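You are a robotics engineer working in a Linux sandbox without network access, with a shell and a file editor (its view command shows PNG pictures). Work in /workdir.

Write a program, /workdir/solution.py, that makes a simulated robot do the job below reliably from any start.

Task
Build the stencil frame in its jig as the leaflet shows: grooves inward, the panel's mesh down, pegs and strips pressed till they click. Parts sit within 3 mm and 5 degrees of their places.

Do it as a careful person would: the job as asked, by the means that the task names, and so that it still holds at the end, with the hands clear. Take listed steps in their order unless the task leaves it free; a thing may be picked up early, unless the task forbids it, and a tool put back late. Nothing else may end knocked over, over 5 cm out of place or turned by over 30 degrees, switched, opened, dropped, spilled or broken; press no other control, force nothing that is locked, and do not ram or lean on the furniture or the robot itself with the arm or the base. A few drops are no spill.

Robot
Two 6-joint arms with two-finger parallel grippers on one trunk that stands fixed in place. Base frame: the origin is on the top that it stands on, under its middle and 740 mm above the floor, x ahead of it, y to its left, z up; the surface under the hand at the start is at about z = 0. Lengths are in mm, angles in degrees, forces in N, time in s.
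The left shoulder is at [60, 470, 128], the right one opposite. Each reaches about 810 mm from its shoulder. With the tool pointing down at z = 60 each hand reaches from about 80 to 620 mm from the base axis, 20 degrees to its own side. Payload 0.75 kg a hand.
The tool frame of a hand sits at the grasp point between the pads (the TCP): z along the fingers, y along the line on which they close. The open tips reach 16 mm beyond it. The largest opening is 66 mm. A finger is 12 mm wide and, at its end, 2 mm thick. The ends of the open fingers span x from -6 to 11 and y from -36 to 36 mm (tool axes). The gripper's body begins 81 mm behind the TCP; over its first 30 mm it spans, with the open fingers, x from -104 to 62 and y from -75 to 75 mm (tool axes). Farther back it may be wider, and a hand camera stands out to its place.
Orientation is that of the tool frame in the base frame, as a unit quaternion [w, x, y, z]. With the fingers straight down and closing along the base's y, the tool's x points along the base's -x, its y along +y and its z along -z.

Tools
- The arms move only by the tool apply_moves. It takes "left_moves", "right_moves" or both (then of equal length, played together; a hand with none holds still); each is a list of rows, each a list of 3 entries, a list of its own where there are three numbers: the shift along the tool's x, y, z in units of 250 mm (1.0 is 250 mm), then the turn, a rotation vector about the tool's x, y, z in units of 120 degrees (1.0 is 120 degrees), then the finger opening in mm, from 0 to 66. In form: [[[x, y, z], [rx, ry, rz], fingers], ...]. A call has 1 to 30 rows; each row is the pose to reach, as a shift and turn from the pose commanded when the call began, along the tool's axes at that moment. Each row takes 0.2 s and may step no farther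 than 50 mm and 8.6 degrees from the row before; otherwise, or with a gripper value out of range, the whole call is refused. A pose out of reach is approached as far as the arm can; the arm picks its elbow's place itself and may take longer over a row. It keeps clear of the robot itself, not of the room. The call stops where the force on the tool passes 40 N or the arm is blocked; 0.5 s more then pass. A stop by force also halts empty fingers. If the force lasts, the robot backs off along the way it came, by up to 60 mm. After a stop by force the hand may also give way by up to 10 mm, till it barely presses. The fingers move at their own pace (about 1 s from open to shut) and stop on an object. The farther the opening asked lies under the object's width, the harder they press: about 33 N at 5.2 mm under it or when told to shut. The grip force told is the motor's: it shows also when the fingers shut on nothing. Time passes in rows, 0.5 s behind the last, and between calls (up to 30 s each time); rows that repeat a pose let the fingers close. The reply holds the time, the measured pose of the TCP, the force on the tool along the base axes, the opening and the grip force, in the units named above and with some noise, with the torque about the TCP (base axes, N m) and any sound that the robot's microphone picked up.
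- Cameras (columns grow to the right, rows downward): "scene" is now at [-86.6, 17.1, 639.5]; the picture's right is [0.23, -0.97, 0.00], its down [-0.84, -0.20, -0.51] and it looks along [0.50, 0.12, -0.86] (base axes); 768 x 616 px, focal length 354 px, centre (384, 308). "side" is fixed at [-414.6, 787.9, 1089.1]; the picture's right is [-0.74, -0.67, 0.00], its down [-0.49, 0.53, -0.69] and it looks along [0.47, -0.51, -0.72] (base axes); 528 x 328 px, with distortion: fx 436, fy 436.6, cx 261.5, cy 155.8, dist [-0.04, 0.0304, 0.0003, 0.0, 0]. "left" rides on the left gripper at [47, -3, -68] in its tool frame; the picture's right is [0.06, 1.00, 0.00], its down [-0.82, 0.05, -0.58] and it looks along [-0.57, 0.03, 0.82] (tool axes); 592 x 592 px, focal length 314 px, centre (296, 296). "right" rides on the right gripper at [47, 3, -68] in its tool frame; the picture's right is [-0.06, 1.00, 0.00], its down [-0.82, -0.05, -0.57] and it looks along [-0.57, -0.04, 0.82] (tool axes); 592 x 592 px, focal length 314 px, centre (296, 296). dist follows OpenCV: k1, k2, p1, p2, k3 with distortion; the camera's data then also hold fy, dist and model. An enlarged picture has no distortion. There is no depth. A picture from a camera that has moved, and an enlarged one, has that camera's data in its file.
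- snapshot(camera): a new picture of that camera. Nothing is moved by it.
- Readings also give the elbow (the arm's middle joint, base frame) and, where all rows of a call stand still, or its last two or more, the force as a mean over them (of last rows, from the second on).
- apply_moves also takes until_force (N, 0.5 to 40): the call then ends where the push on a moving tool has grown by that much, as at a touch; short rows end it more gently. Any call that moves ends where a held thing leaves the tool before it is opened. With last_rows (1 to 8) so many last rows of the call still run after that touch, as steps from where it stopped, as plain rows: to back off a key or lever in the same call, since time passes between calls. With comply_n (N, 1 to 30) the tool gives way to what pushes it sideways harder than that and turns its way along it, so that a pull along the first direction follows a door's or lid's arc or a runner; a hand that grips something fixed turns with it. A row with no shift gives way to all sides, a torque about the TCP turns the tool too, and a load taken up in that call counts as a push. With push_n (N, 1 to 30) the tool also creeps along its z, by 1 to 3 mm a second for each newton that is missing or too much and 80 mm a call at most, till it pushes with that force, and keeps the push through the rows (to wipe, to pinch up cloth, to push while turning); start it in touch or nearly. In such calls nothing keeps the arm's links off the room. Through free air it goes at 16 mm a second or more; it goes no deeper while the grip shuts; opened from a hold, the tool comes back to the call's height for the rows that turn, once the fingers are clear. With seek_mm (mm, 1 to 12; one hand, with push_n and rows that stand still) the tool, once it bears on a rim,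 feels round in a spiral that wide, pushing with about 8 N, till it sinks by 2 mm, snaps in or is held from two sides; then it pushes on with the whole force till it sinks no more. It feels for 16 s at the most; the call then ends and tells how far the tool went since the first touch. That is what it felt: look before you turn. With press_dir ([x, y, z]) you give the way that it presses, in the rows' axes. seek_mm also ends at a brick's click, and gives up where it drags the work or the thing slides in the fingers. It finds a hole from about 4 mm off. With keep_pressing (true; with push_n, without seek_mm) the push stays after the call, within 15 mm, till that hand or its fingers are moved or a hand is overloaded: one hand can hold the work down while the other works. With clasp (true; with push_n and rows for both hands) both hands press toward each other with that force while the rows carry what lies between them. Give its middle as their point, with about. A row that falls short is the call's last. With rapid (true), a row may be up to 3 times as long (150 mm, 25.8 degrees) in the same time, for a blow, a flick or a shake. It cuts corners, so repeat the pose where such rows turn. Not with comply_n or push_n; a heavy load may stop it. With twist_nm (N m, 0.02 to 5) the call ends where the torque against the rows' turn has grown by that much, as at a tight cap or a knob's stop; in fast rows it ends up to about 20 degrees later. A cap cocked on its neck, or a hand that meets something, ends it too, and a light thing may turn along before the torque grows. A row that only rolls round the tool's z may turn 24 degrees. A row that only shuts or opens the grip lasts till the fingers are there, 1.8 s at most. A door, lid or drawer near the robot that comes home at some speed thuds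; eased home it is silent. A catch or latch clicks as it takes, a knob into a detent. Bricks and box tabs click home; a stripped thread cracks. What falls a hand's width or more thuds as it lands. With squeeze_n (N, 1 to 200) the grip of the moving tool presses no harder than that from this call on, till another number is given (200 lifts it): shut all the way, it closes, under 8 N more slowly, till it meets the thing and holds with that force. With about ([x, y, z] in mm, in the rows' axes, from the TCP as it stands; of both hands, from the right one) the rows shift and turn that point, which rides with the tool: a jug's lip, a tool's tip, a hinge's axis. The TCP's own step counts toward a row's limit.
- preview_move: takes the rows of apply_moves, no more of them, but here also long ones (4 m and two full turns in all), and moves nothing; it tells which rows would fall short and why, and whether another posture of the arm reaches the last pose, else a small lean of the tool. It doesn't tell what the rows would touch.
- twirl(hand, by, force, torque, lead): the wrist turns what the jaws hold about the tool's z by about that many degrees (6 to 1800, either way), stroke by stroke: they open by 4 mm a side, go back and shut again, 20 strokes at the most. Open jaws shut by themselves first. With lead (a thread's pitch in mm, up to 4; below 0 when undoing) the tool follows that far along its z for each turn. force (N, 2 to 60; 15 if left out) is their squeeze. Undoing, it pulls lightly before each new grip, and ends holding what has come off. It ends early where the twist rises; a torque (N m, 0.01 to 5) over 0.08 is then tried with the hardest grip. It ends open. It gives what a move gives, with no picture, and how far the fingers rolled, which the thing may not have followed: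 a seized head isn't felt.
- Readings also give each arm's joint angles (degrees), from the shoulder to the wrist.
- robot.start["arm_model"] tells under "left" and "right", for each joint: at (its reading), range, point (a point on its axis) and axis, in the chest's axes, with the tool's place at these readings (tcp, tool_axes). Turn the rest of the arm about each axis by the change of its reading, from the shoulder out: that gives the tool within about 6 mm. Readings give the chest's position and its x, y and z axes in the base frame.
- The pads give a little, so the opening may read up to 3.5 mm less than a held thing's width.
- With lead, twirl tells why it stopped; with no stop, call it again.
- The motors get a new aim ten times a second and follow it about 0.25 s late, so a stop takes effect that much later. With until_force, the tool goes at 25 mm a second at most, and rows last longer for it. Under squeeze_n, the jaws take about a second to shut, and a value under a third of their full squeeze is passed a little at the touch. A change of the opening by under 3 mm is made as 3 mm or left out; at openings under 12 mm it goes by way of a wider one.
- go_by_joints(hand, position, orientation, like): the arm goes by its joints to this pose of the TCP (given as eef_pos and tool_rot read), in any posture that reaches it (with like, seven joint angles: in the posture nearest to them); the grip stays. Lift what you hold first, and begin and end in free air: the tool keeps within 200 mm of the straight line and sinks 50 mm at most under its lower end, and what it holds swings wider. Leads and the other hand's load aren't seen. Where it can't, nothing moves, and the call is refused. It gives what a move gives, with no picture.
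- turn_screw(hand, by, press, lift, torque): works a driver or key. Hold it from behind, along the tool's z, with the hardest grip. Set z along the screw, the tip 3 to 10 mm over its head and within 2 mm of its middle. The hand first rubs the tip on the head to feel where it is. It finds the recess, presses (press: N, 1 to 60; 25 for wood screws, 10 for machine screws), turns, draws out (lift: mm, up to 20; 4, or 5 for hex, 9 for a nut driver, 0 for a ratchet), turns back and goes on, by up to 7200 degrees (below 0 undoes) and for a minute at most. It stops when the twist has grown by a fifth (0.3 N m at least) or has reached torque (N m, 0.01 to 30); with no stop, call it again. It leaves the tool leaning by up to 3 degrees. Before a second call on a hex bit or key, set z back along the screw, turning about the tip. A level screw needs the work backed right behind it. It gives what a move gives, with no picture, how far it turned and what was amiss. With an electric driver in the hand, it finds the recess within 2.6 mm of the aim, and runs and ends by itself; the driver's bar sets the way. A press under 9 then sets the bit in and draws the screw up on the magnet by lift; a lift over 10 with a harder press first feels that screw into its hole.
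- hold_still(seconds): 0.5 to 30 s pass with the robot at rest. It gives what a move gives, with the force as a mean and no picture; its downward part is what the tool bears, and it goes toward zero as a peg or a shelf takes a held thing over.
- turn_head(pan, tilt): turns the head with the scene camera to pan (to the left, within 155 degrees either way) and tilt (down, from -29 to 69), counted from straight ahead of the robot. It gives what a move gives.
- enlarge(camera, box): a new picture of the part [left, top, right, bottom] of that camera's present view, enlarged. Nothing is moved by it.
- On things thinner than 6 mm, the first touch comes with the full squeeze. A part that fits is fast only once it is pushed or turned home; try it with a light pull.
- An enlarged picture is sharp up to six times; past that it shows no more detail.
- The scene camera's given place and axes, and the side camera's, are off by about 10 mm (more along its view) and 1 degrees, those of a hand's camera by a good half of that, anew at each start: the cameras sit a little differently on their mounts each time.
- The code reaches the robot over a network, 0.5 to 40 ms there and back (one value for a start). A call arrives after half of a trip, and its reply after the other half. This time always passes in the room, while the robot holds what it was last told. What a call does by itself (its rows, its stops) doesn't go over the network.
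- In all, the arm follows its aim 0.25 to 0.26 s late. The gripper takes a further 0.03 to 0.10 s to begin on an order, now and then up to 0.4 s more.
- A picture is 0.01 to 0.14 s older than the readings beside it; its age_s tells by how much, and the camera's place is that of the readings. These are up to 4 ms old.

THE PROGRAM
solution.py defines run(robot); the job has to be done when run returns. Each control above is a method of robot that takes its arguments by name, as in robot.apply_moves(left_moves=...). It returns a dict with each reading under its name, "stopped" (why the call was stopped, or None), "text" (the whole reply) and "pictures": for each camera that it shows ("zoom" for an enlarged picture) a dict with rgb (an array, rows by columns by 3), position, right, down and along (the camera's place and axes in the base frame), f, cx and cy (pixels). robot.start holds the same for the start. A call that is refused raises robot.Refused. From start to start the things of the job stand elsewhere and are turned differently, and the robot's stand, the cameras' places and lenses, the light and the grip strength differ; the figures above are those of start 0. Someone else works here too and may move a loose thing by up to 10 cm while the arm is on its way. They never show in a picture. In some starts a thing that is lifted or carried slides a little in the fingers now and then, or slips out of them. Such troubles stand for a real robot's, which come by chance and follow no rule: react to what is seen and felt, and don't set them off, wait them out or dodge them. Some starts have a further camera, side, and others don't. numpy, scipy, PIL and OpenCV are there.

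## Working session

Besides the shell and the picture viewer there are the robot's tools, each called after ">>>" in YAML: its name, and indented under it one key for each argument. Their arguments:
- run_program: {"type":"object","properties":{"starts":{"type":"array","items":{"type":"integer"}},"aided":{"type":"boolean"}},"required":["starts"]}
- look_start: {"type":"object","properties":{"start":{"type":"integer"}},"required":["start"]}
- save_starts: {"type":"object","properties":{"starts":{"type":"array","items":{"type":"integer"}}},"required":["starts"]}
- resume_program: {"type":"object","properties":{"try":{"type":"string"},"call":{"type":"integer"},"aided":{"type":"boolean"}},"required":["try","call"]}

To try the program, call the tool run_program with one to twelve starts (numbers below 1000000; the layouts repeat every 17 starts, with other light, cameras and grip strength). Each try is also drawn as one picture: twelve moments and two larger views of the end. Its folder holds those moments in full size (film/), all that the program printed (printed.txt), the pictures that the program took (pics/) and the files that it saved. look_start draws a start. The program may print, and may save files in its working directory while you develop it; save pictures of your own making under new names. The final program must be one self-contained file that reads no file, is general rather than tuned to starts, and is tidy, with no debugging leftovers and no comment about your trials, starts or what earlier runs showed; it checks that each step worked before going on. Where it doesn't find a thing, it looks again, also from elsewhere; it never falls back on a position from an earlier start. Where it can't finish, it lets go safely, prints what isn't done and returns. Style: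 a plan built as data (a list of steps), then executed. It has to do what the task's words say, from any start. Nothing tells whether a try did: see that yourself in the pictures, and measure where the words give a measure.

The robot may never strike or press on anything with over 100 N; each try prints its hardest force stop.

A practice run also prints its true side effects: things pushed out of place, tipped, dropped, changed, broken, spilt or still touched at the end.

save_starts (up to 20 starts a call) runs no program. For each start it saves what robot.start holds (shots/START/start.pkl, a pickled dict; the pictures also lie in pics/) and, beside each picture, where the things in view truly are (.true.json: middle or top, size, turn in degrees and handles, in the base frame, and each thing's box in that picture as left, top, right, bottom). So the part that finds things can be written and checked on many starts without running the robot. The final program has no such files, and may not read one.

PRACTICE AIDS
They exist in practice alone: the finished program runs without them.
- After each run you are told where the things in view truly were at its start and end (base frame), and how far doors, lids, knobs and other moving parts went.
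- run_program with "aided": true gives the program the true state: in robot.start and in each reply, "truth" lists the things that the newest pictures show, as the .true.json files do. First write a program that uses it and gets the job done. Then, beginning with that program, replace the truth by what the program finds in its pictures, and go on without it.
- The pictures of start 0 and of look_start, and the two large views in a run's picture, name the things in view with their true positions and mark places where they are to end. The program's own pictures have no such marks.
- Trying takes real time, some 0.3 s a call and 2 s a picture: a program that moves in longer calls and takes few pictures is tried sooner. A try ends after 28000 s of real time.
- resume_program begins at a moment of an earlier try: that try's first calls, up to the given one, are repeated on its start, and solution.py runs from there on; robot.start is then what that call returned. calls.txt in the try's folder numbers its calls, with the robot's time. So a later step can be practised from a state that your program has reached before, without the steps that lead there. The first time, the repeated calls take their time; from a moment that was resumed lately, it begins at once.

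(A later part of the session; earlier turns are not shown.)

>>> run_program:
  starts: [119,120,121,122,124,125,126,127,131,132,133,134]
  aided: true

```text
start 119: the program ran to its end; ended at 2417 s after 1153 calls; force stops 0; side effects: none; picture: runs/024_start119/film.png
truly, at the start (base frame, mm): long frame bar middle [233.0, 467.0, 19.0], turned 97.0 degrees; short frame bar middle [448.0, -215.0, 19.0], turned -90.0 degrees; long frame bar middle [299.0, 380.0, 19.0], turned -90.0 degrees; short frame bar middle [510.0, -215.0, 19.0], turned -90.0 degrees; stencil panel middle [501.0, 436.0, 19.0], turned -39.0 degrees; corner peg middle [153.0, -102.0, 9.0], turned 139.0 degrees; corner peg middle [142.0, -178.0, 9.0], turned -147.0 degrees; corner peg middle [243.0, -349.0, 18.0], turned 122.0 degrees; corner peg middle [295.0, -289.0, 25.0], turned -106.0 degrees; locking strip middle [295.0, -155.0, 21.0], turned -90.0 degrees; locking strip middle [348.0, -357.0, 18.0], turned 144.0 degrees; locking strip middle [342.0, -155.0, 21.0], turned -90.0 degrees; locking strip middle [593.0, -218.0, 9.0], turned -170.0 degrees; locking strip middle [166.0, -326.0, 9.0], turned 2.0 degrees; locking strip middle [389.0, -275.0, 21.0], turned -90.0 degrees; frame jig middle [370.0, 80.0, 21.0], turned -90.0 degrees
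truly, at the end (base frame, mm): long frame bar middle [453.0, 81.0, 33.0], turned 90.0 degrees; short frame bar middle [370.0, -33.0, 33.0], turned 0.0 degrees; long frame bar middle [287.0, 80.0, 33.0], turned -90.0 degrees; short frame bar middle [370.0, 193.0, 33.0], turned -180.0 degrees; stencil panel middle [501.0, 436.0, 19.0], turned -39.0 degrees; corner peg middle [452.0, 194.0, 40.0], turned 89.0 degrees; corner peg middle [60.0, -6.0, 15.0], turned 156.0 degrees; corner peg middle [287.0, -33.0, 40.0], turned -143.0 degrees; corner peg middle [454.0, -32.0, 40.0], turned -49.0 degrees; locking strip middle [295.0, -155.0, 21.0], turned -90.0 degrees; locking strip middle [348.0, -357.0, 18.0], turned 144.0 degrees; locking strip middle [342.0, -155.0, 21.0], turned -90.0 degrees; locking strip middle [593.0, -218.0, 9.0], turned -170.0 degrees; locking strip middle [166.0, -326.0, 9.0], turned 2.0 degrees; locking strip middle [389.0, -275.0, 21.0], turned -90.0 degrees
seat short bar 1: a long bar has been pushed out of its place
seat short bar 2: a long bar has been pushed out of its place
seat peg 2: a peg is no longer where it was
seat peg 2: the peg has slipped in the fingers
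seat peg 2: the peg has slipped in the fingers
seat peg 3: the peg has slipped in the fingers
seat peg 3: the peg has slipped in the fingers
seat peg 3: a peg is no longer where it was
seat peg 4: a peg is no longer where it was
seat peg 4: a peg is no longer where it was
seat peg 4: a peg is no longer where it was
seat peg 4: a peg is no longer where it was
seat peg 4: a peg is no longer where it was
seat peg 4: a peg is no longer where it was
seat peg 4: a peg is no longer where it was
seat peg 4: a peg is no longer where it was
seat peg 4: a peg is no longer where it was
seat peg 4: a peg is no longer where it was
seat peg 4: a peg is no longer where it was
seat peg 4: a peg is no longer where it was
seat peg 4: a peg is no longer where it was
seat peg 4: a peg is no longer where it was
Not done: seat peg 4; press peg 4 till it clicks; seat panel 1; seat strip 1; press strip 1 till it clicks; seat strip 2; press strip 2 till it clicks; seat strip 3; press strip 3 till it clicks; seat strip 4; press strip 4 till it clicks; seat strip 5; press strip 5 till it clicks; seat strip 6; press strip 6 till it clicks; clear the hands and look the frame over

start 120: the program ran to its end; ended at 4244 s after 2218 calls; force stops 0; side effects: none; picture: runs/024_start120/film.png
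truly, at the start (base frame, mm): long frame bar middle [239.0, 458.0, 19.0], turned -85.0 degrees; short frame bar middle [448.0, -215.0, 19.0], turned -90.0 degrees; long frame bar middle [299.0, 380.0, 19.0], turned -90.0 degrees; short frame bar middle [581.0, -223.0, 15.0], turned 22.0 degrees; stencil panel middle [518.0, 430.0, 19.0], turned 80.0 degrees; corner peg middle [269.0, -129.0, 18.0], turned -43.0 degrees; corner peg middle [192.0, -283.0, 9.0], turned 162.0 degrees; corner peg middle [363.0, -300.0, 18.0], turned -23.0 degrees; corner peg middle [166.0, -363.0, 9.0], turned -22.0 degrees; locking strip middle [134.0, -151.0, 9.0], turned -11.0 degrees; locking strip middle [295.0, -275.0, 21.0], turned -90.0 degrees; locking strip middle [365.0, -125.0, 18.0], turned -86.0 degrees; locking strip middle [305.0, -390.0, 8.0], turned 124.0 degrees; locking strip middle [392.0, -370.0, 15.0], turned 46.0 degrees; locking strip middle [168.0, -251.0, 9.0], turned -89.0 degrees; frame jig middle [370.0, 80.0, 21.0], turned -90.0 degrees
truly, at the end (base frame, mm): long frame bar middle [287.0, 82.0, 33.0], turned -90.0 degrees; short frame bar middle [491.0, -478.0, 10.0], turned -167.0 degrees; long frame bar middle [454.0, 82.0, 33.0], turned 90.0 degrees; short frame bar middle [370.0, 195.0, 33.0], turned 180.0 degrees; stencil panel middle [518.0, 430.0, 19.0], turned 80.0 degrees; corner peg middle [161.0, -29.0, 15.0], turned -41.0 degrees; corner peg middle [192.0, -283.0, 9.0], turned 162.0 degrees; corner peg middle [363.0, -299.0, 18.0], turned -23.0 degrees; corner peg middle [166.0, -363.0, 9.0], turned -22.0 degrees; locking strip middle [134.0, -151.0, 9.0], turned -11.0 degrees; locking strip middle [295.0, -275.0, 21.0], turned -90.0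 degrees; locking strip middle [365.0, -125.0, 18.0], turned -86.0 degrees; locking strip middle [305.0, -390.0, 8.0], turned 124.0 degrees; locking strip middle [392.0, -374.0, 14.0], turned 43.0 degrees; locking strip middle [168.0, -251.0, 9.0], turned -89.0 degrees
seat short bar 1: a short bar cannot be brought to its place
seat short bar 2: a long bar has been pushed out of its place
seat short bar 1: the short bar has slipped in the fingers
seat peg 1: a long bar has been pushed out of its place
seat short bar 2: a long bar has been pushed out of its place
seat short bar 2: a long bar has been pushed out of its place
seat long bar 2: the fingers missed a long bar
seat long bar 2: a long bar has been pushed out of its place
seat long bar 2: a long bar has been pushed out of its place
seat short bar 1: a short bar cannot be brought to its place
seat short bar 1: the short bar has slipped in the fingers
seat short bar 1: a long bar has been pushed out of its place
seat short bar 1: a long bar has been pushed out of its place
seat short bar 2: a short bar cannot be brought to its place
seat short bar 2: a long bar has been pushed out of its place
Not done: seat long bar 2; seat short bar 1; seat short bar 2; seat peg 1; press peg 1 till it clicks; seat peg 2; press peg 2 till it clicks; seat peg 3; press peg 3 till it clicks; seat peg 4; press peg 4 till it clicks; seat panel 1; seat strip 1; press strip 1 till it clicks; seat strip 2; press strip 2 till it clicks; seat strip 3; press strip 3 till it clicks; seat strip 4; press strip 4 till it clicks; seat strip 5; press strip 5 till it clicks; seat strip 6; press strip 6 till it clicks; clear the hands and look the frame over

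start 121: the program ran to its end; ended at 1853 s after 846 calls; force stops 0; side effects: none; picture: runs/024_start121/film.png
truly, at the start (base frame, mm): long frame bar middle [235.0, 380.0, 19.0], turned -90.0 degrees; short frame bar middle [448.0, -215.0, 19.0], turned -90.0 degrees; long frame bar middle [299.0, 380.0, 19.0], turned -90.0 degrees; short frame bar middle [598.0, -252.0, 10.0], turned -123.0 degrees; stencil panel middle [440.0, 380.0, 19.0], turned -90.0 degrees; corner peg middle [210.0, -134.0, 18.0], turned -85.0 degrees; corner peg middle [205.0, -340.0, 18.0], turned 59.0 degrees; corner peg middle [393.0, -100.0, 18.0], turned -49.0 degrees; corner peg middle [262.0, -234.0, 18.0], turned -77.0 degrees; locking strip middle [159.0, -167.0, 9.0], turned -62.0 degrees; locking strip middle [293.0, -391.0, 9.0], turned 7.0 degrees; locking strip middle [342.0, -155.0, 21.0], turned -90.0 degrees; locking strip middle [367.0, -228.0, 17.0], turned 7.0 degrees; locking strip middle [170.0, -252.0, 9.0], turned 130.0 degrees; locking strip middle [432.0, -396.0, 9.0], turned 12.0 degrees; frame jig middle [370.0, 80.0, 21.0], turned -90.0 degrees
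truly, at the end (base frame, mm): long frame bar middle [452.0, 79.0, 33.0], turned 90.0 degrees; short frame bar middle [368.0, 193.0, 33.0], turned 180.0 degrees; long frame bar middle [286.0, 80.0, 33.0], turned -90.0 degrees; short frame bar middle [369.0, -34.0, 33.0], turned 0.0 degrees; stencil panel middle [369.0, 79.0, 33.0], turned -90.0 degrees; corner peg middle [452.0, -34.0, 40.0], turned -156.0 degrees; corner peg middle [286.0, 193.0, 40.0], turned -177.0 degrees; corner peg middle [286.0, -33.0, 40.0], turned -49.0 degrees; corner peg middle [452.0, 192.0, 40.0], turned -124.0 degrees; locking strip middle [447.0, 34.0, 44.0], turned -90.0 degrees; locking strip middle [447.0, 124.0, 44.0], turned 90.0 degrees; locking strip middle [291.0, 35.0, 44.0], turned -90.0 degrees; locking strip middle [368.0, 188.0, 44.0], turned 0.0 degrees; locking strip middle [369.0, -29.0, 44.0], turned 180.0 degrees; locking strip middle [291.0, 125.0, 44.0], turned 90.0 degrees
seat short bar 1: the short bar has slipped in the fingers
seat peg 1: the peg has slipped in the fingers
seat peg 3: the peg has slipped in the fingers
seat peg 3: a peg cannot be made out
seat peg 4: a peg cannot be made out
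The frame is built.

start 122: the program ran to its end; ended at 5580 s after 3222 calls; force stops 0; side effects: none; picture: runs/024_start122/film.png
truly, at the start (base frame, mm): long frame bar middle [136.0, 291.0, 16.0], turned -160.0 degrees; short frame bar middle [448.0, -265.0, 19.0], turned -90.0 degrees; long frame bar middle [299.0, 330.0, 19.0], turned -90.0 degrees; short frame bar middle [510.0, -265.0, 19.0], turned -90.0 degrees; stencil panel middle [476.0, 333.0, 19.0], turned -3.0 degrees; corner peg middle [201.0, -110.0, 12.0], turned -167.0 degrees; corner peg middle [469.0, -398.0, 18.0], turned 150.0 degrees; corner peg middle [271.0, -450.0, 9.0], turned -92.0 degrees; corner peg middle [236.0, -427.0, 15.0], turned -13.0 degrees; locking strip middle [295.0, -205.0, 21.0], turned -90.0 degrees; locking strip middle [340.0, -442.0, 8.0], turned 133.0 degrees; locking strip middle [158.0, -235.0, 9.0], turned 25.0 degrees; locking strip middle [342.0, -325.0, 21.0], turned -90.0 degrees; locking strip middle [576.0, -248.0, 9.0], turned 91.0 degrees; locking strip middle [158.0, -358.0, 9.0], turned 9.0 degrees; frame parts board middle [370.0, 30.0, 12.0], turned -90.0 degrees
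truly, at the end (base frame, mm): long frame bar middle [454.0, 29.0, 33.0], turned 90.0 degrees; short frame bar middle [371.0, -85.0, 33.0], turned 0.0 degrees; long frame bar middle [288.0, 28.0, 33.0], turned -90.0 degrees; short frame bar middle [371.0, 142.0, 33.0], turned -180.0 degrees; stencil panel middle [371.0, 29.0, 33.0], turned 90.0 degrees; corner peg middle [288.0, 141.0, 40.0], turned -12.0 degrees; corner peg middle [453.0, -84.0, 41.0], turned -115.0 degrees; corner peg middle [288.0, -85.0, 40.0], turned -62.0 degrees; corner peg middle [454.0, 142.0, 41.0], turned -22.0 degrees; locking strip middle [371.0, -80.0, 44.0], turned 0.0 degrees; locking strip middle [371.0, 137.0, 44.0], turned -179.0 degrees; locking strip middle [293.0, 73.0, 44.0], turned 90.0 degrees; locking strip middle [293.0, -17.0, 44.0], turned 90.0 degrees; locking strip middle [449.0, -16.0, 44.0], turned 90.0 degrees; locking strip middle [449.0, 74.0, 44.0], turned -90.0 degrees
seat long bar 1: a long bar will not go in
seat short bar 1: the short bar has slipped in the fingers
seat short bar 2: a long bar has been pushed out of its place
seat long bar 2: a long bar has been pushed out of its place
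seat short bar 2: a long bar has been pushed out of its place
seat short bar 1: a long bar has been pushed out of its place
seat short bar 1: the fingers missed a short bar
seat short bar 1: a long bar has been pushed out of its place
seat long bar 2: the long bar has slipped in the fingers
seat long bar 2: a long bar has been pushed out of its place
seat long bar 2: the long bar has slipped in the fingers
seat short bar 2: the short bar has slipped in the fingers
seat peg 3: a short bar has been pushed out of its place
seat peg 3: a peg will not go in
seat peg 4: the peg has slipped in the fingers
seat peg 4: a peg will not go in
seat peg 4: a peg will not go in
seat peg 4: a peg will not go in
seat peg 4: a peg will not go in
seat strip 5: a strip will not go in
seat strip 5: the strip has slipped in the fingers
seat strip 5: a strip will not go in
The frame is built.

start 124: the program did not end by itself; ended at 6 s after 12 calls; force stops 0; side effects: none; picture: runs/024_start124/film.png
truly, at the start (base frame, mm): long frame bar middle [213.0, 467.0, 19.0], turned -88.0 degrees; short frame bar middle [448.0, -115.0, 19.0], turned -90.0 degrees; long frame bar middle [299.0, 480.0, 19.0], turned -90.0 degrees; short frame bar middle [561.0, -187.0, 10.0], turned -90.0 degrees; stencil panel middle [492.0, 511.0, 19.0], turned 161.0 degrees; corner peg middle [164.0, 14.0, 9.0], turned 167.0 degrees; corner peg middle [382.0, -235.0, 18.0], turned -40.0 degrees; corner peg middle [395.0, -115.0, 18.0], turned 83.0 degrees; corner peg middle [160.0, -237.0, 8.0], turned 64.0 degrees; locking strip middle [295.0, -55.0, 21.0], turned -90.0 degrees; locking strip middle [168.0, -102.0, 9.0], turned -31.0 degrees; locking strip middle [342.0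, -55.0, 21.0], turned -90.0 degrees; locking strip middle [342.0, -175.0, 21.0], turned -90.0 degrees; locking strip middle [389.0, -55.0, 21.0], turned -90.0 degrees; locking strip middle [281.0, -249.0, 18.0], turned -133.0 degrees; frame jig middle [370.0, 180.0, 21.0], turned -90.0 degrees
truly, at the end (base frame, mm): long frame bar middle [213.0, 467.0, 19.0], turned -88.0 degrees; short frame bar middle [448.0, -115.0, 19.0], turned -90.0 degrees; long frame bar middle [299.0, 480.0, 19.0], turned -90.0 degrees; short frame bar middle [561.0, -187.0, 10.0], turned -90.0 degrees; stencil panel middle [492.0, 511.0, 19.0], turned 161.0 degrees; corner peg middle [164.0, 14.0, 9.0], turned 167.0 degrees; corner peg middle [382.0, -235.0, 18.0], turned -40.0 degrees; corner peg middle [395.0, -115.0, 18.0], turned 83.0 degrees; corner peg middle [160.0, -237.0, 8.0], turned 64.0 degrees; locking strip middle [295.0, -55.0, 21.0], turned -90.0 degrees; locking strip middle [168.0, -102.0, 9.0], turned -31.0 degrees; locking strip middle [342.0, -55.0, 21.0], turned -90.0 degrees; locking strip middle [342.0, -175.0, 21.0], turned -90.0 degrees; locking strip middle [389.0, -55.0, 21.0], turned -90.0 degrees; locking strip middle [281.0, -249.0, 18.0], turned -133.0 degrees

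start 125: the program ran to its end; ended at 1890 s after 837 calls; force stops 0; side effects: none; picture: runs/024_start125/film.png
truly, at the start (base frame, mm): long frame bar middle [102.0, 177.0, 10.0], turned -99.0 degrees; short frame bar middle [448.0, -415.0, 19.0], turned -90.0 degrees; long frame bar middle [299.0, 245.0, 19.0], turned 102.0 degrees; short frame bar middle [581.0, -426.0, 15.0], turned 140.0 degrees; stencil panel middle [503.0, 212.0, 19.0], turned -90.0 degrees; corner peg middle [144.0, -265.0, 8.0], turned -25.0 degrees; corner peg middle [210.0, -424.0, 18.0], turned 169.0 degrees; corner peg middle [326.0, -306.0, 18.0], turned -51.0 degrees; corner peg middle [194.0, -494.0, 15.0], turned -67.0 degrees; locking strip middle [138.0, -350.0, 9.0], turned -33.0 degrees; locking strip middle [200.0, -588.0, 9.0], turned -1.0 degrees; locking strip middle [275.0, -495.0, 17.0], turned -78.0 degrees; locking strip middle [275.0, -376.0, 17.0], turned -97.0 degrees; locking strip middle [389.0, -355.0, 21.0], turned -90.0 degrees; locking strip middle [327.0, -529.0, 17.0], turned 93.0 degrees; frame parts board middle [370.0, -120.0, 12.0], turned -90.0 degrees
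truly, at the end (base frame, mm): long frame bar middle [287.0, -121.0, 33.0], turned -90.0 degrees; short frame bar middle [370.0, -234.0, 33.0], turned 0.0 degrees; long frame bar middle [453.0, -121.0, 33.0], turned 90.0 degrees; short frame bar middle [370.0, -8.0, 33.0], turned -180.0 degrees; stencil panel middle [371.0, -122.0, 33.0], turned -90.0 degrees; corner peg middle [453.0, -8.0, 40.0], turned -67.0 degrees; corner peg middle [286.0, -234.0, 41.0], turned -57.0 degrees; corner peg middle [287.0, -8.0, 40.0], turned -161.0 degrees; corner peg middle [453.0, -234.0, 40.0], turned -74.0 degrees; locking strip middle [370.0, -229.0, 44.0], turned 0.0 degrees; locking strip middle [292.0, -166.0, 44.0], turned -90.0 degrees; locking strip middle [370.0, -13.0, 44.0], turned 180.0 degrees; locking strip middle [448.0, -76.0, 44.0], turned 90.0 degrees; locking strip middle [448.0, -166.0, 44.0], turned -90.0 degrees; locking strip middle [292.0, -76.0, 44.0], turned 90.0 degrees
seat short bar 1: the short bar has slipped in the fingers
seat peg 2: the peg has slipped in the fingers
seat peg 3: a peg cannot be brought to its place
seat peg 4: a peg cannot be brought to its place
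The frame is built.

start 126: the program ran to its end; ended at 1763 s after 821 calls; force stops 0; side effects: none; picture: runs/024_start126/film.png
truly, at the start (base frame, mm): long frame bar middle [199.0, 389.0, 18.0], turned -98.0 degrees; short frame bar middle [448.0, -215.0, 19.0], turned -90.0 degrees; long frame bar middle [299.0, 380.0, 19.0], turned -90.0 degrees; short frame bar middle [583.0, -227.0, 15.0], turned 137.0 degrees; stencil panel middle [457.0, 473.0, 19.0], turned -165.0 degrees; corner peg middle [138.0, -144.0, 9.0], turned -116.0 degrees; corner peg middle [406.0, -364.0, 12.0], turned -89.0 degrees; corner peg middle [261.0, -351.0, 18.0], turned -144.0 degrees; corner peg middle [274.0, -293.0, 18.0], turned -40.0 degrees; locking strip middle [295.0, -155.0, 21.0], turned -90.0 degrees; locking strip middle [325.0, -381.0, 14.0], turned 64.0 degrees; locking strip middle [170.0, -260.0, 8.0], turned -142.0 degrees; locking strip middle [342.0, -275.0, 21.0], turned -90.0 degrees; locking strip middle [389.0, -155.0, 21.0], turned -90.0 degrees; locking strip middle [184.0, -386.0, 9.0], turned -37.0 degrees; frame jig middle [370.0, 80.0, 21.0], turned -90.0 degrees
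truly, at the end (base frame, mm): long frame bar middle [454.0, 81.0, 33.0], turned 90.0 degrees; short frame bar middle [370.0, -32.0, 33.0], turned 0.0 degrees; long frame bar middle [287.0, 81.0, 33.0], turned -90.0 degrees; short frame bar middle [371.0, 195.0, 33.0], turned -180.0 degrees; stencil panel middle [370.0, 80.0, 33.0], turned 90.0 degrees; corner peg middle [454.0, 194.0, 40.0], turned 127.0 degrees; corner peg middle [286.0, -32.0, 41.0], turned 123.0 degrees; corner peg middle [453.0, -32.0, 40.0], turned -80.0 degrees; corner peg middle [287.0, 194.0, 40.0], turned -78.0 degrees; locking strip middle [370.0, -27.0, 44.0], turned -180.0 degrees; locking strip middle [292.0, 126.0, 44.0], turned -90.0 degrees; locking strip middle [449.0, 126.0, 44.0], turned 90.0 degrees; locking strip middle [448.0, 36.0, 44.0], turned -90.0 degrees; locking strip middle [292.0, 36.0, 44.0], turned -90.0 degrees; locking strip middle [371.0, 190.0, 44.0], turned 0.0 degrees
seat long bar 2: the long bar has slipped in the fingers
seat peg 4: the peg has slipped in the fingers
seat panel 1: the panel has slipped in the fingers
seat strip 1: the strip has slipped in the fingers
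The frame is built.

start 127: the program ran to its end; ended at 1802 s after 780 calls; force stops 0; side effects: none; picture: runs/024_start127/film.png
truly, at the start (base frame, mm): long frame bar middle [210.0, 359.0, 19.0], turned -87.0 degrees; short frame bar middle [471.0, -205.0, 19.0], turned 81.0 degrees; long frame bar middle [299.0, 380.0, 19.0], turned -90.0 degrees; short frame bar middle [554.0, -295.0, 16.0], turned 79.0 degrees; stencil panel middle [450.0, 463.0, 19.0], turned 131.0 degrees; corner peg middle [135.0, -126.0, 9.0], turned -47.0 degrees; corner peg middle [243.0, -394.0, 9.0], turned -33.0 degrees; corner peg middle [150.0, -346.0, 8.0], turned 145.0 degrees; corner peg middle [259.0, -278.0, 18.0], turned -148.0 degrees; locking strip middle [295.0, -155.0, 21.0], turned -90.0 degrees; locking strip middle [295.0, -353.0, 18.0], turned 71.0 degrees; locking strip middle [184.0, -312.0, 12.0], turned -93.0 degrees; locking strip middle [182.0, -203.0, 8.0], turned 95.0 degrees; locking strip middle [397.0, -376.0, 14.0], turned 116.0 degrees; locking strip middle [389.0, -275.0, 21.0], turned -90.0 degrees; frame jig middle [370.0, 80.0, 21.0], turned -90.0 degrees
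truly, at the end (base frame, mm): long frame bar middle [453.0, 81.0, 33.0], turned 90.0 degrees; short frame bar middle [370.0, -33.0, 33.0], turned 0.0 degrees; long frame bar middle [287.0, 80.0, 33.0], turned -90.0 degrees; short frame bar middle [370.0, 194.0, 33.0], turned -180.0 degrees; stencil panel middle [370.0, 81.0, 33.0], turned -90.0 degrees; corner peg middle [287.0, -33.0, 40.0], turned -168.0 degrees; corner peg middle [453.0, 194.0, 41.0], turned 82.0 degrees; corner peg middle [453.0, -32.0, 40.0], turned 8.0 degrees; corner peg middle [287.0, 193.0, 40.0], turned 134.0 degrees; locking strip middle [292.0, 35.0, 44.0], turned 90.0 degrees; locking strip middle [448.0, 126.0, 44.0], turned -90.0 degrees; locking strip middle [292.0, 125.0, 44.0], turned -90.0 degrees; locking strip middle [370.0, 189.0, 44.0], turned -180.0 degrees; locking strip middle [448.0, 36.0, 44.0], turned -90.0 degrees; locking strip middle [370.0, -28.0, 44.0], turned -180.0 degrees
seat short bar 2: the short bar has slipped in the fingers
seat peg 1: the peg has slipped in the fingers
seat peg 3: the peg has slipped in the fingers
seat strip 3: the strip has slipped in the fingers
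The frame is built.

start 131: the program ran to its end; ended at 1683 s after 942 calls; force stops 0; side effects: none; picture: runs/024_start131/film.png
truly, at the start (base frame, mm): long frame bar middle [229.0, 452.0, 19.0], turned 100.0 degrees; short frame bar middle [448.0, -215.0, 19.0], turned -90.0 degrees; long frame bar middle [299.0, 380.0, 19.0], turned -90.0 degrees; short frame bar middle [510.0, -215.0, 19.0], turned -90.0 degrees; stencil panel middle [409.0, 460.0, 19.0], turned -89.0 degrees; corner peg middle [184.0, -104.0, 15.0], turned -175.0 degrees; corner peg middle [554.0, -225.0, 9.0], turned 110.0 degrees; corner peg middle [170.0, -348.0, 8.0], turned -9.0 degrees; corner peg middle [346.0, -215.0, 18.0], turned -6.0 degrees; locking strip middle [295.0, -155.0, 21.0], turned -90.0 degrees; locking strip middle [223.0, -390.0, 8.0], turned -47.0 degrees; locking strip middle [365.0, -118.0, 18.0], turned 91.0 degrees; locking strip middle [165.0, -250.0, 9.0], turned -165.0 degrees; locking strip middle [313.0, -380.0, 8.0], turned 12.0 degrees; locking strip middle [578.0, -172.0, 9.0], turned -177.0 degrees; frame jig middle [370.0, 80.0, 21.0], turned -90.0 degrees
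truly, at the end (base frame, mm): long frame bar middle [452.0, 81.0, 33.0], turned 90.0 degrees; short frame bar middle [369.0, 194.0, 33.0], turned 180.0 degrees; long frame bar middle [286.0, 81.0, 33.0], turned -90.0 degrees; short frame bar middle [369.0, -33.0, 33.0], turned 0.0 degrees; stencil panel middle [370.0, 80.0, 33.0], turned 90.0 degrees; corner peg middle [452.0, 194.0, 40.0], turned 175.0 degrees; corner peg middle [286.0, -32.0, 40.0], turned -113.0 degrees; corner peg middle [452.0, -32.0, 41.0], turned 77.0 degrees; corner peg middle [287.0, 194.0, 40.0], turned 103.0 degrees; locking strip middle [369.0, -28.0, 44.0], turned 180.0 degrees; locking strip middle [291.0, 126.0, 44.0], turned -90.0 degrees; locking strip middle [291.0, 36.0, 44.0], turned -90.0 degrees; locking strip middle [447.0, 126.0, 44.0], turned 90.0 degrees; locking strip middle [369.0, 189.0, 44.0], turned 0.0 degrees; locking strip middle [447.0, 36.0, 44.0], turned -90.0 degrees
seat long bar 2: the long bar has slipped in the fingers
seat peg 3: a short bar has been pushed out of its place
seat peg 4: the peg has slipped in the fingers
seat panel 1: the panel has slipped in the fingers
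seat strip 2: the strip has slipped in the fingers
The frame is built.

start 132: the program ran to its end; ended at 1974 s after 880 calls; force stops 0; side effects: none; picture: runs/024_start132/film.png
truly, at the start (base frame, mm): long frame bar middle [235.0, 480.0, 19.0], turned -90.0 degrees; short frame bar middle [448.0, -115.0, 19.0], turned -90.0 degrees; long frame bar middle [299.0, 480.0, 19.0], turned -90.0 degrees; short frame bar middle [510.0, -115.0, 19.0], turned -90.0 degrees; stencil panel middle [539.0, 493.0, 19.0], turned 168.0 degrees; corner peg middle [150.0, -11.0, 9.0], turned 45.0 degrees; corner peg middle [188.0, -97.0, 9.0], turned -176.0 degrees; corner peg middle [394.0, -282.0, 8.0], turned -125.0 degrees; corner peg middle [570.0, -133.0, 15.0], turned -20.0 degrees; locking strip middle [295.0, -55.0, 21.0], turned -90.0 degrees; locking strip middle [138.0, -156.0, 9.0], turned 44.0 degrees; locking strip middle [194.0, -174.0, 8.0], turned 96.0 degrees; locking strip middle [157.0, -250.0, 9.0], turned -177.0 degrees; locking strip middle [321.0, -286.0, 8.0], turned 151.0 degrees; locking strip middle [389.0, -175.0, 21.0], turned -90.0 degrees; frame jig middle [370.0, 180.0, 21.0], turned -90.0 degrees
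truly, at the end (base frame, mm): long frame bar middle [286.0, 181.0, 33.0], turned -90.0 degrees; short frame bar middle [369.0, 68.0, 33.0], turned 0.0 degrees; long frame bar middle [452.0, 181.0, 33.0], turned 90.0 degrees; short frame bar middle [368.0, 294.0, 33.0], turned -180.0 degrees; stencil panel middle [370.0, 180.0, 33.0], turned 90.0 degrees; corner peg middle [286.0, 68.0, 41.0], turned 61.0 degrees; corner peg middle [286.0, 294.0, 40.0], turned -60.0 degrees; corner peg middle [453.0, 68.0, 41.0], turned 178.0 degrees; corner peg middle [452.0, 294.0, 40.0], turned 17.0 degrees; locking strip middle [447.0, 136.0, 44.0], turned -89.0 degrees; locking strip middle [447.0, 226.0, 44.0], turned -90.0 degrees; locking strip middle [368.0, 289.0, 44.0], turned 0.0 degrees; locking strip middle [291.0, 136.0, 44.0], turned 90.0 degrees; locking strip middle [291.0, 226.0, 44.0], turned 91.0 degrees; locking strip middle [369.0, 73.0, 44.0], turned 0.0 degrees
seat short bar 1: a long bar has been pushed out of its place
seat peg 4: a peg is no longer where it was
seat peg 4: the peg has slipped in the fingers
seat peg 4: the peg has slipped in the fingers
seat strip 6: the strip has slipped in the fingers
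The frame is built.

start 133: the simulator could not run this start; take another

start 134: the program did not end by itself; ended at 1284 s after 555 calls; force stops 0; side effects: frame panel is still touched; picture: runs/024_start134/film.png
truly, at the start (base frame, mm): long frame bar middle [174.0, 241.0, 16.0], turned -71.0 degrees; short frame bar middle [448.0, -415.0, 19.0], turned -90.0 degrees; long frame bar middle [299.0, 180.0, 19.0], turned -90.0 degrees; short frame bar middle [510.0, -415.0, 19.0], turned -90.0 degrees; stencil panel middle [487.0, 229.0, 19.0], turned 47.0 degrees; corner peg middle [142.0, -291.0, 9.0], turned 134.0 degrees; corner peg middle [551.0, -399.0, 9.0], turned 4.0 degrees; corner peg middle [374.0, -415.0, 18.0], turned -86.0 degrees; corner peg middle [267.0, -523.0, 18.0], turned -178.0 degrees; locking strip middle [295.0, -355.0, 21.0], turned -90.0 degrees; locking strip middle [373.0, -558.0, 18.0], turned -155.0 degrees; locking strip middle [576.0, -459.0, 9.0], turned -2.0 degrees; locking strip middle [248.0, -595.0, 8.0], turned -78.0 degrees; locking strip middle [376.0, -320.0, 20.0], turned 62.0 degrees; locking strip middle [368.0, -476.0, 17.0], turned 87.0 degrees; frame parts board middle [370.0, -120.0, 12.0], turned -90.0 degrees
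truly, at the end (base frame, mm): long frame bar middle [454.0, -120.0, 33.0], turned 90.0 degrees; short frame bar middle [371.0, -7.0, 33.0], turned 180.0 degrees; long frame bar middle [287.0, -119.0, 33.0], turned -90.0 degrees; short frame bar middle [371.0, -233.0, 33.0], turned 0.0 degrees; stencil panel middle [486.0, 229.0, 43.0], turned 47.0 degrees; corner peg middle [454.0, -233.0, 40.0], turned -113.0 degrees; corner peg middle [483.0, -276.0, 24.0], turned 109.0 degrees; corner peg middle [287.0, -6.0, 41.0], turned 105.0 degrees; corner peg middle [454.0, -7.0, 41.0], turned -9.0 degrees; locking strip middle [295.0, -355.0, 21.0], turned -90.0 degrees; locking strip middle [373.0, -558.0, 18.0], turned -155.0 degrees; locking strip middle [576.0, -459.0, 9.0], turned -2.0 degrees; locking strip middle [248.0, -595.0, 8.0], turned -78.0 degrees; locking strip middle [375.0, -320.0, 20.0], turned 63.0 degrees; locking strip middle [368.0, -476.0, 17.0], turned 87.0 degrees; frame jig middle [370.0, -120.0, 21.0], turned -90.0 degrees
seat long bar 1: a long bar is no longer where it was
seat long bar 2: the long bar has slipped in the fingers
seat peg 4: the peg has slipped in the fingers
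seat peg 4: a peg is no longer where it was
seat peg 4: a peg is no longer where it was
seat peg 4: a peg is no longer where it was
seat peg 4: a peg is no longer where it was
seat peg 4: a peg is no longer where it was
```

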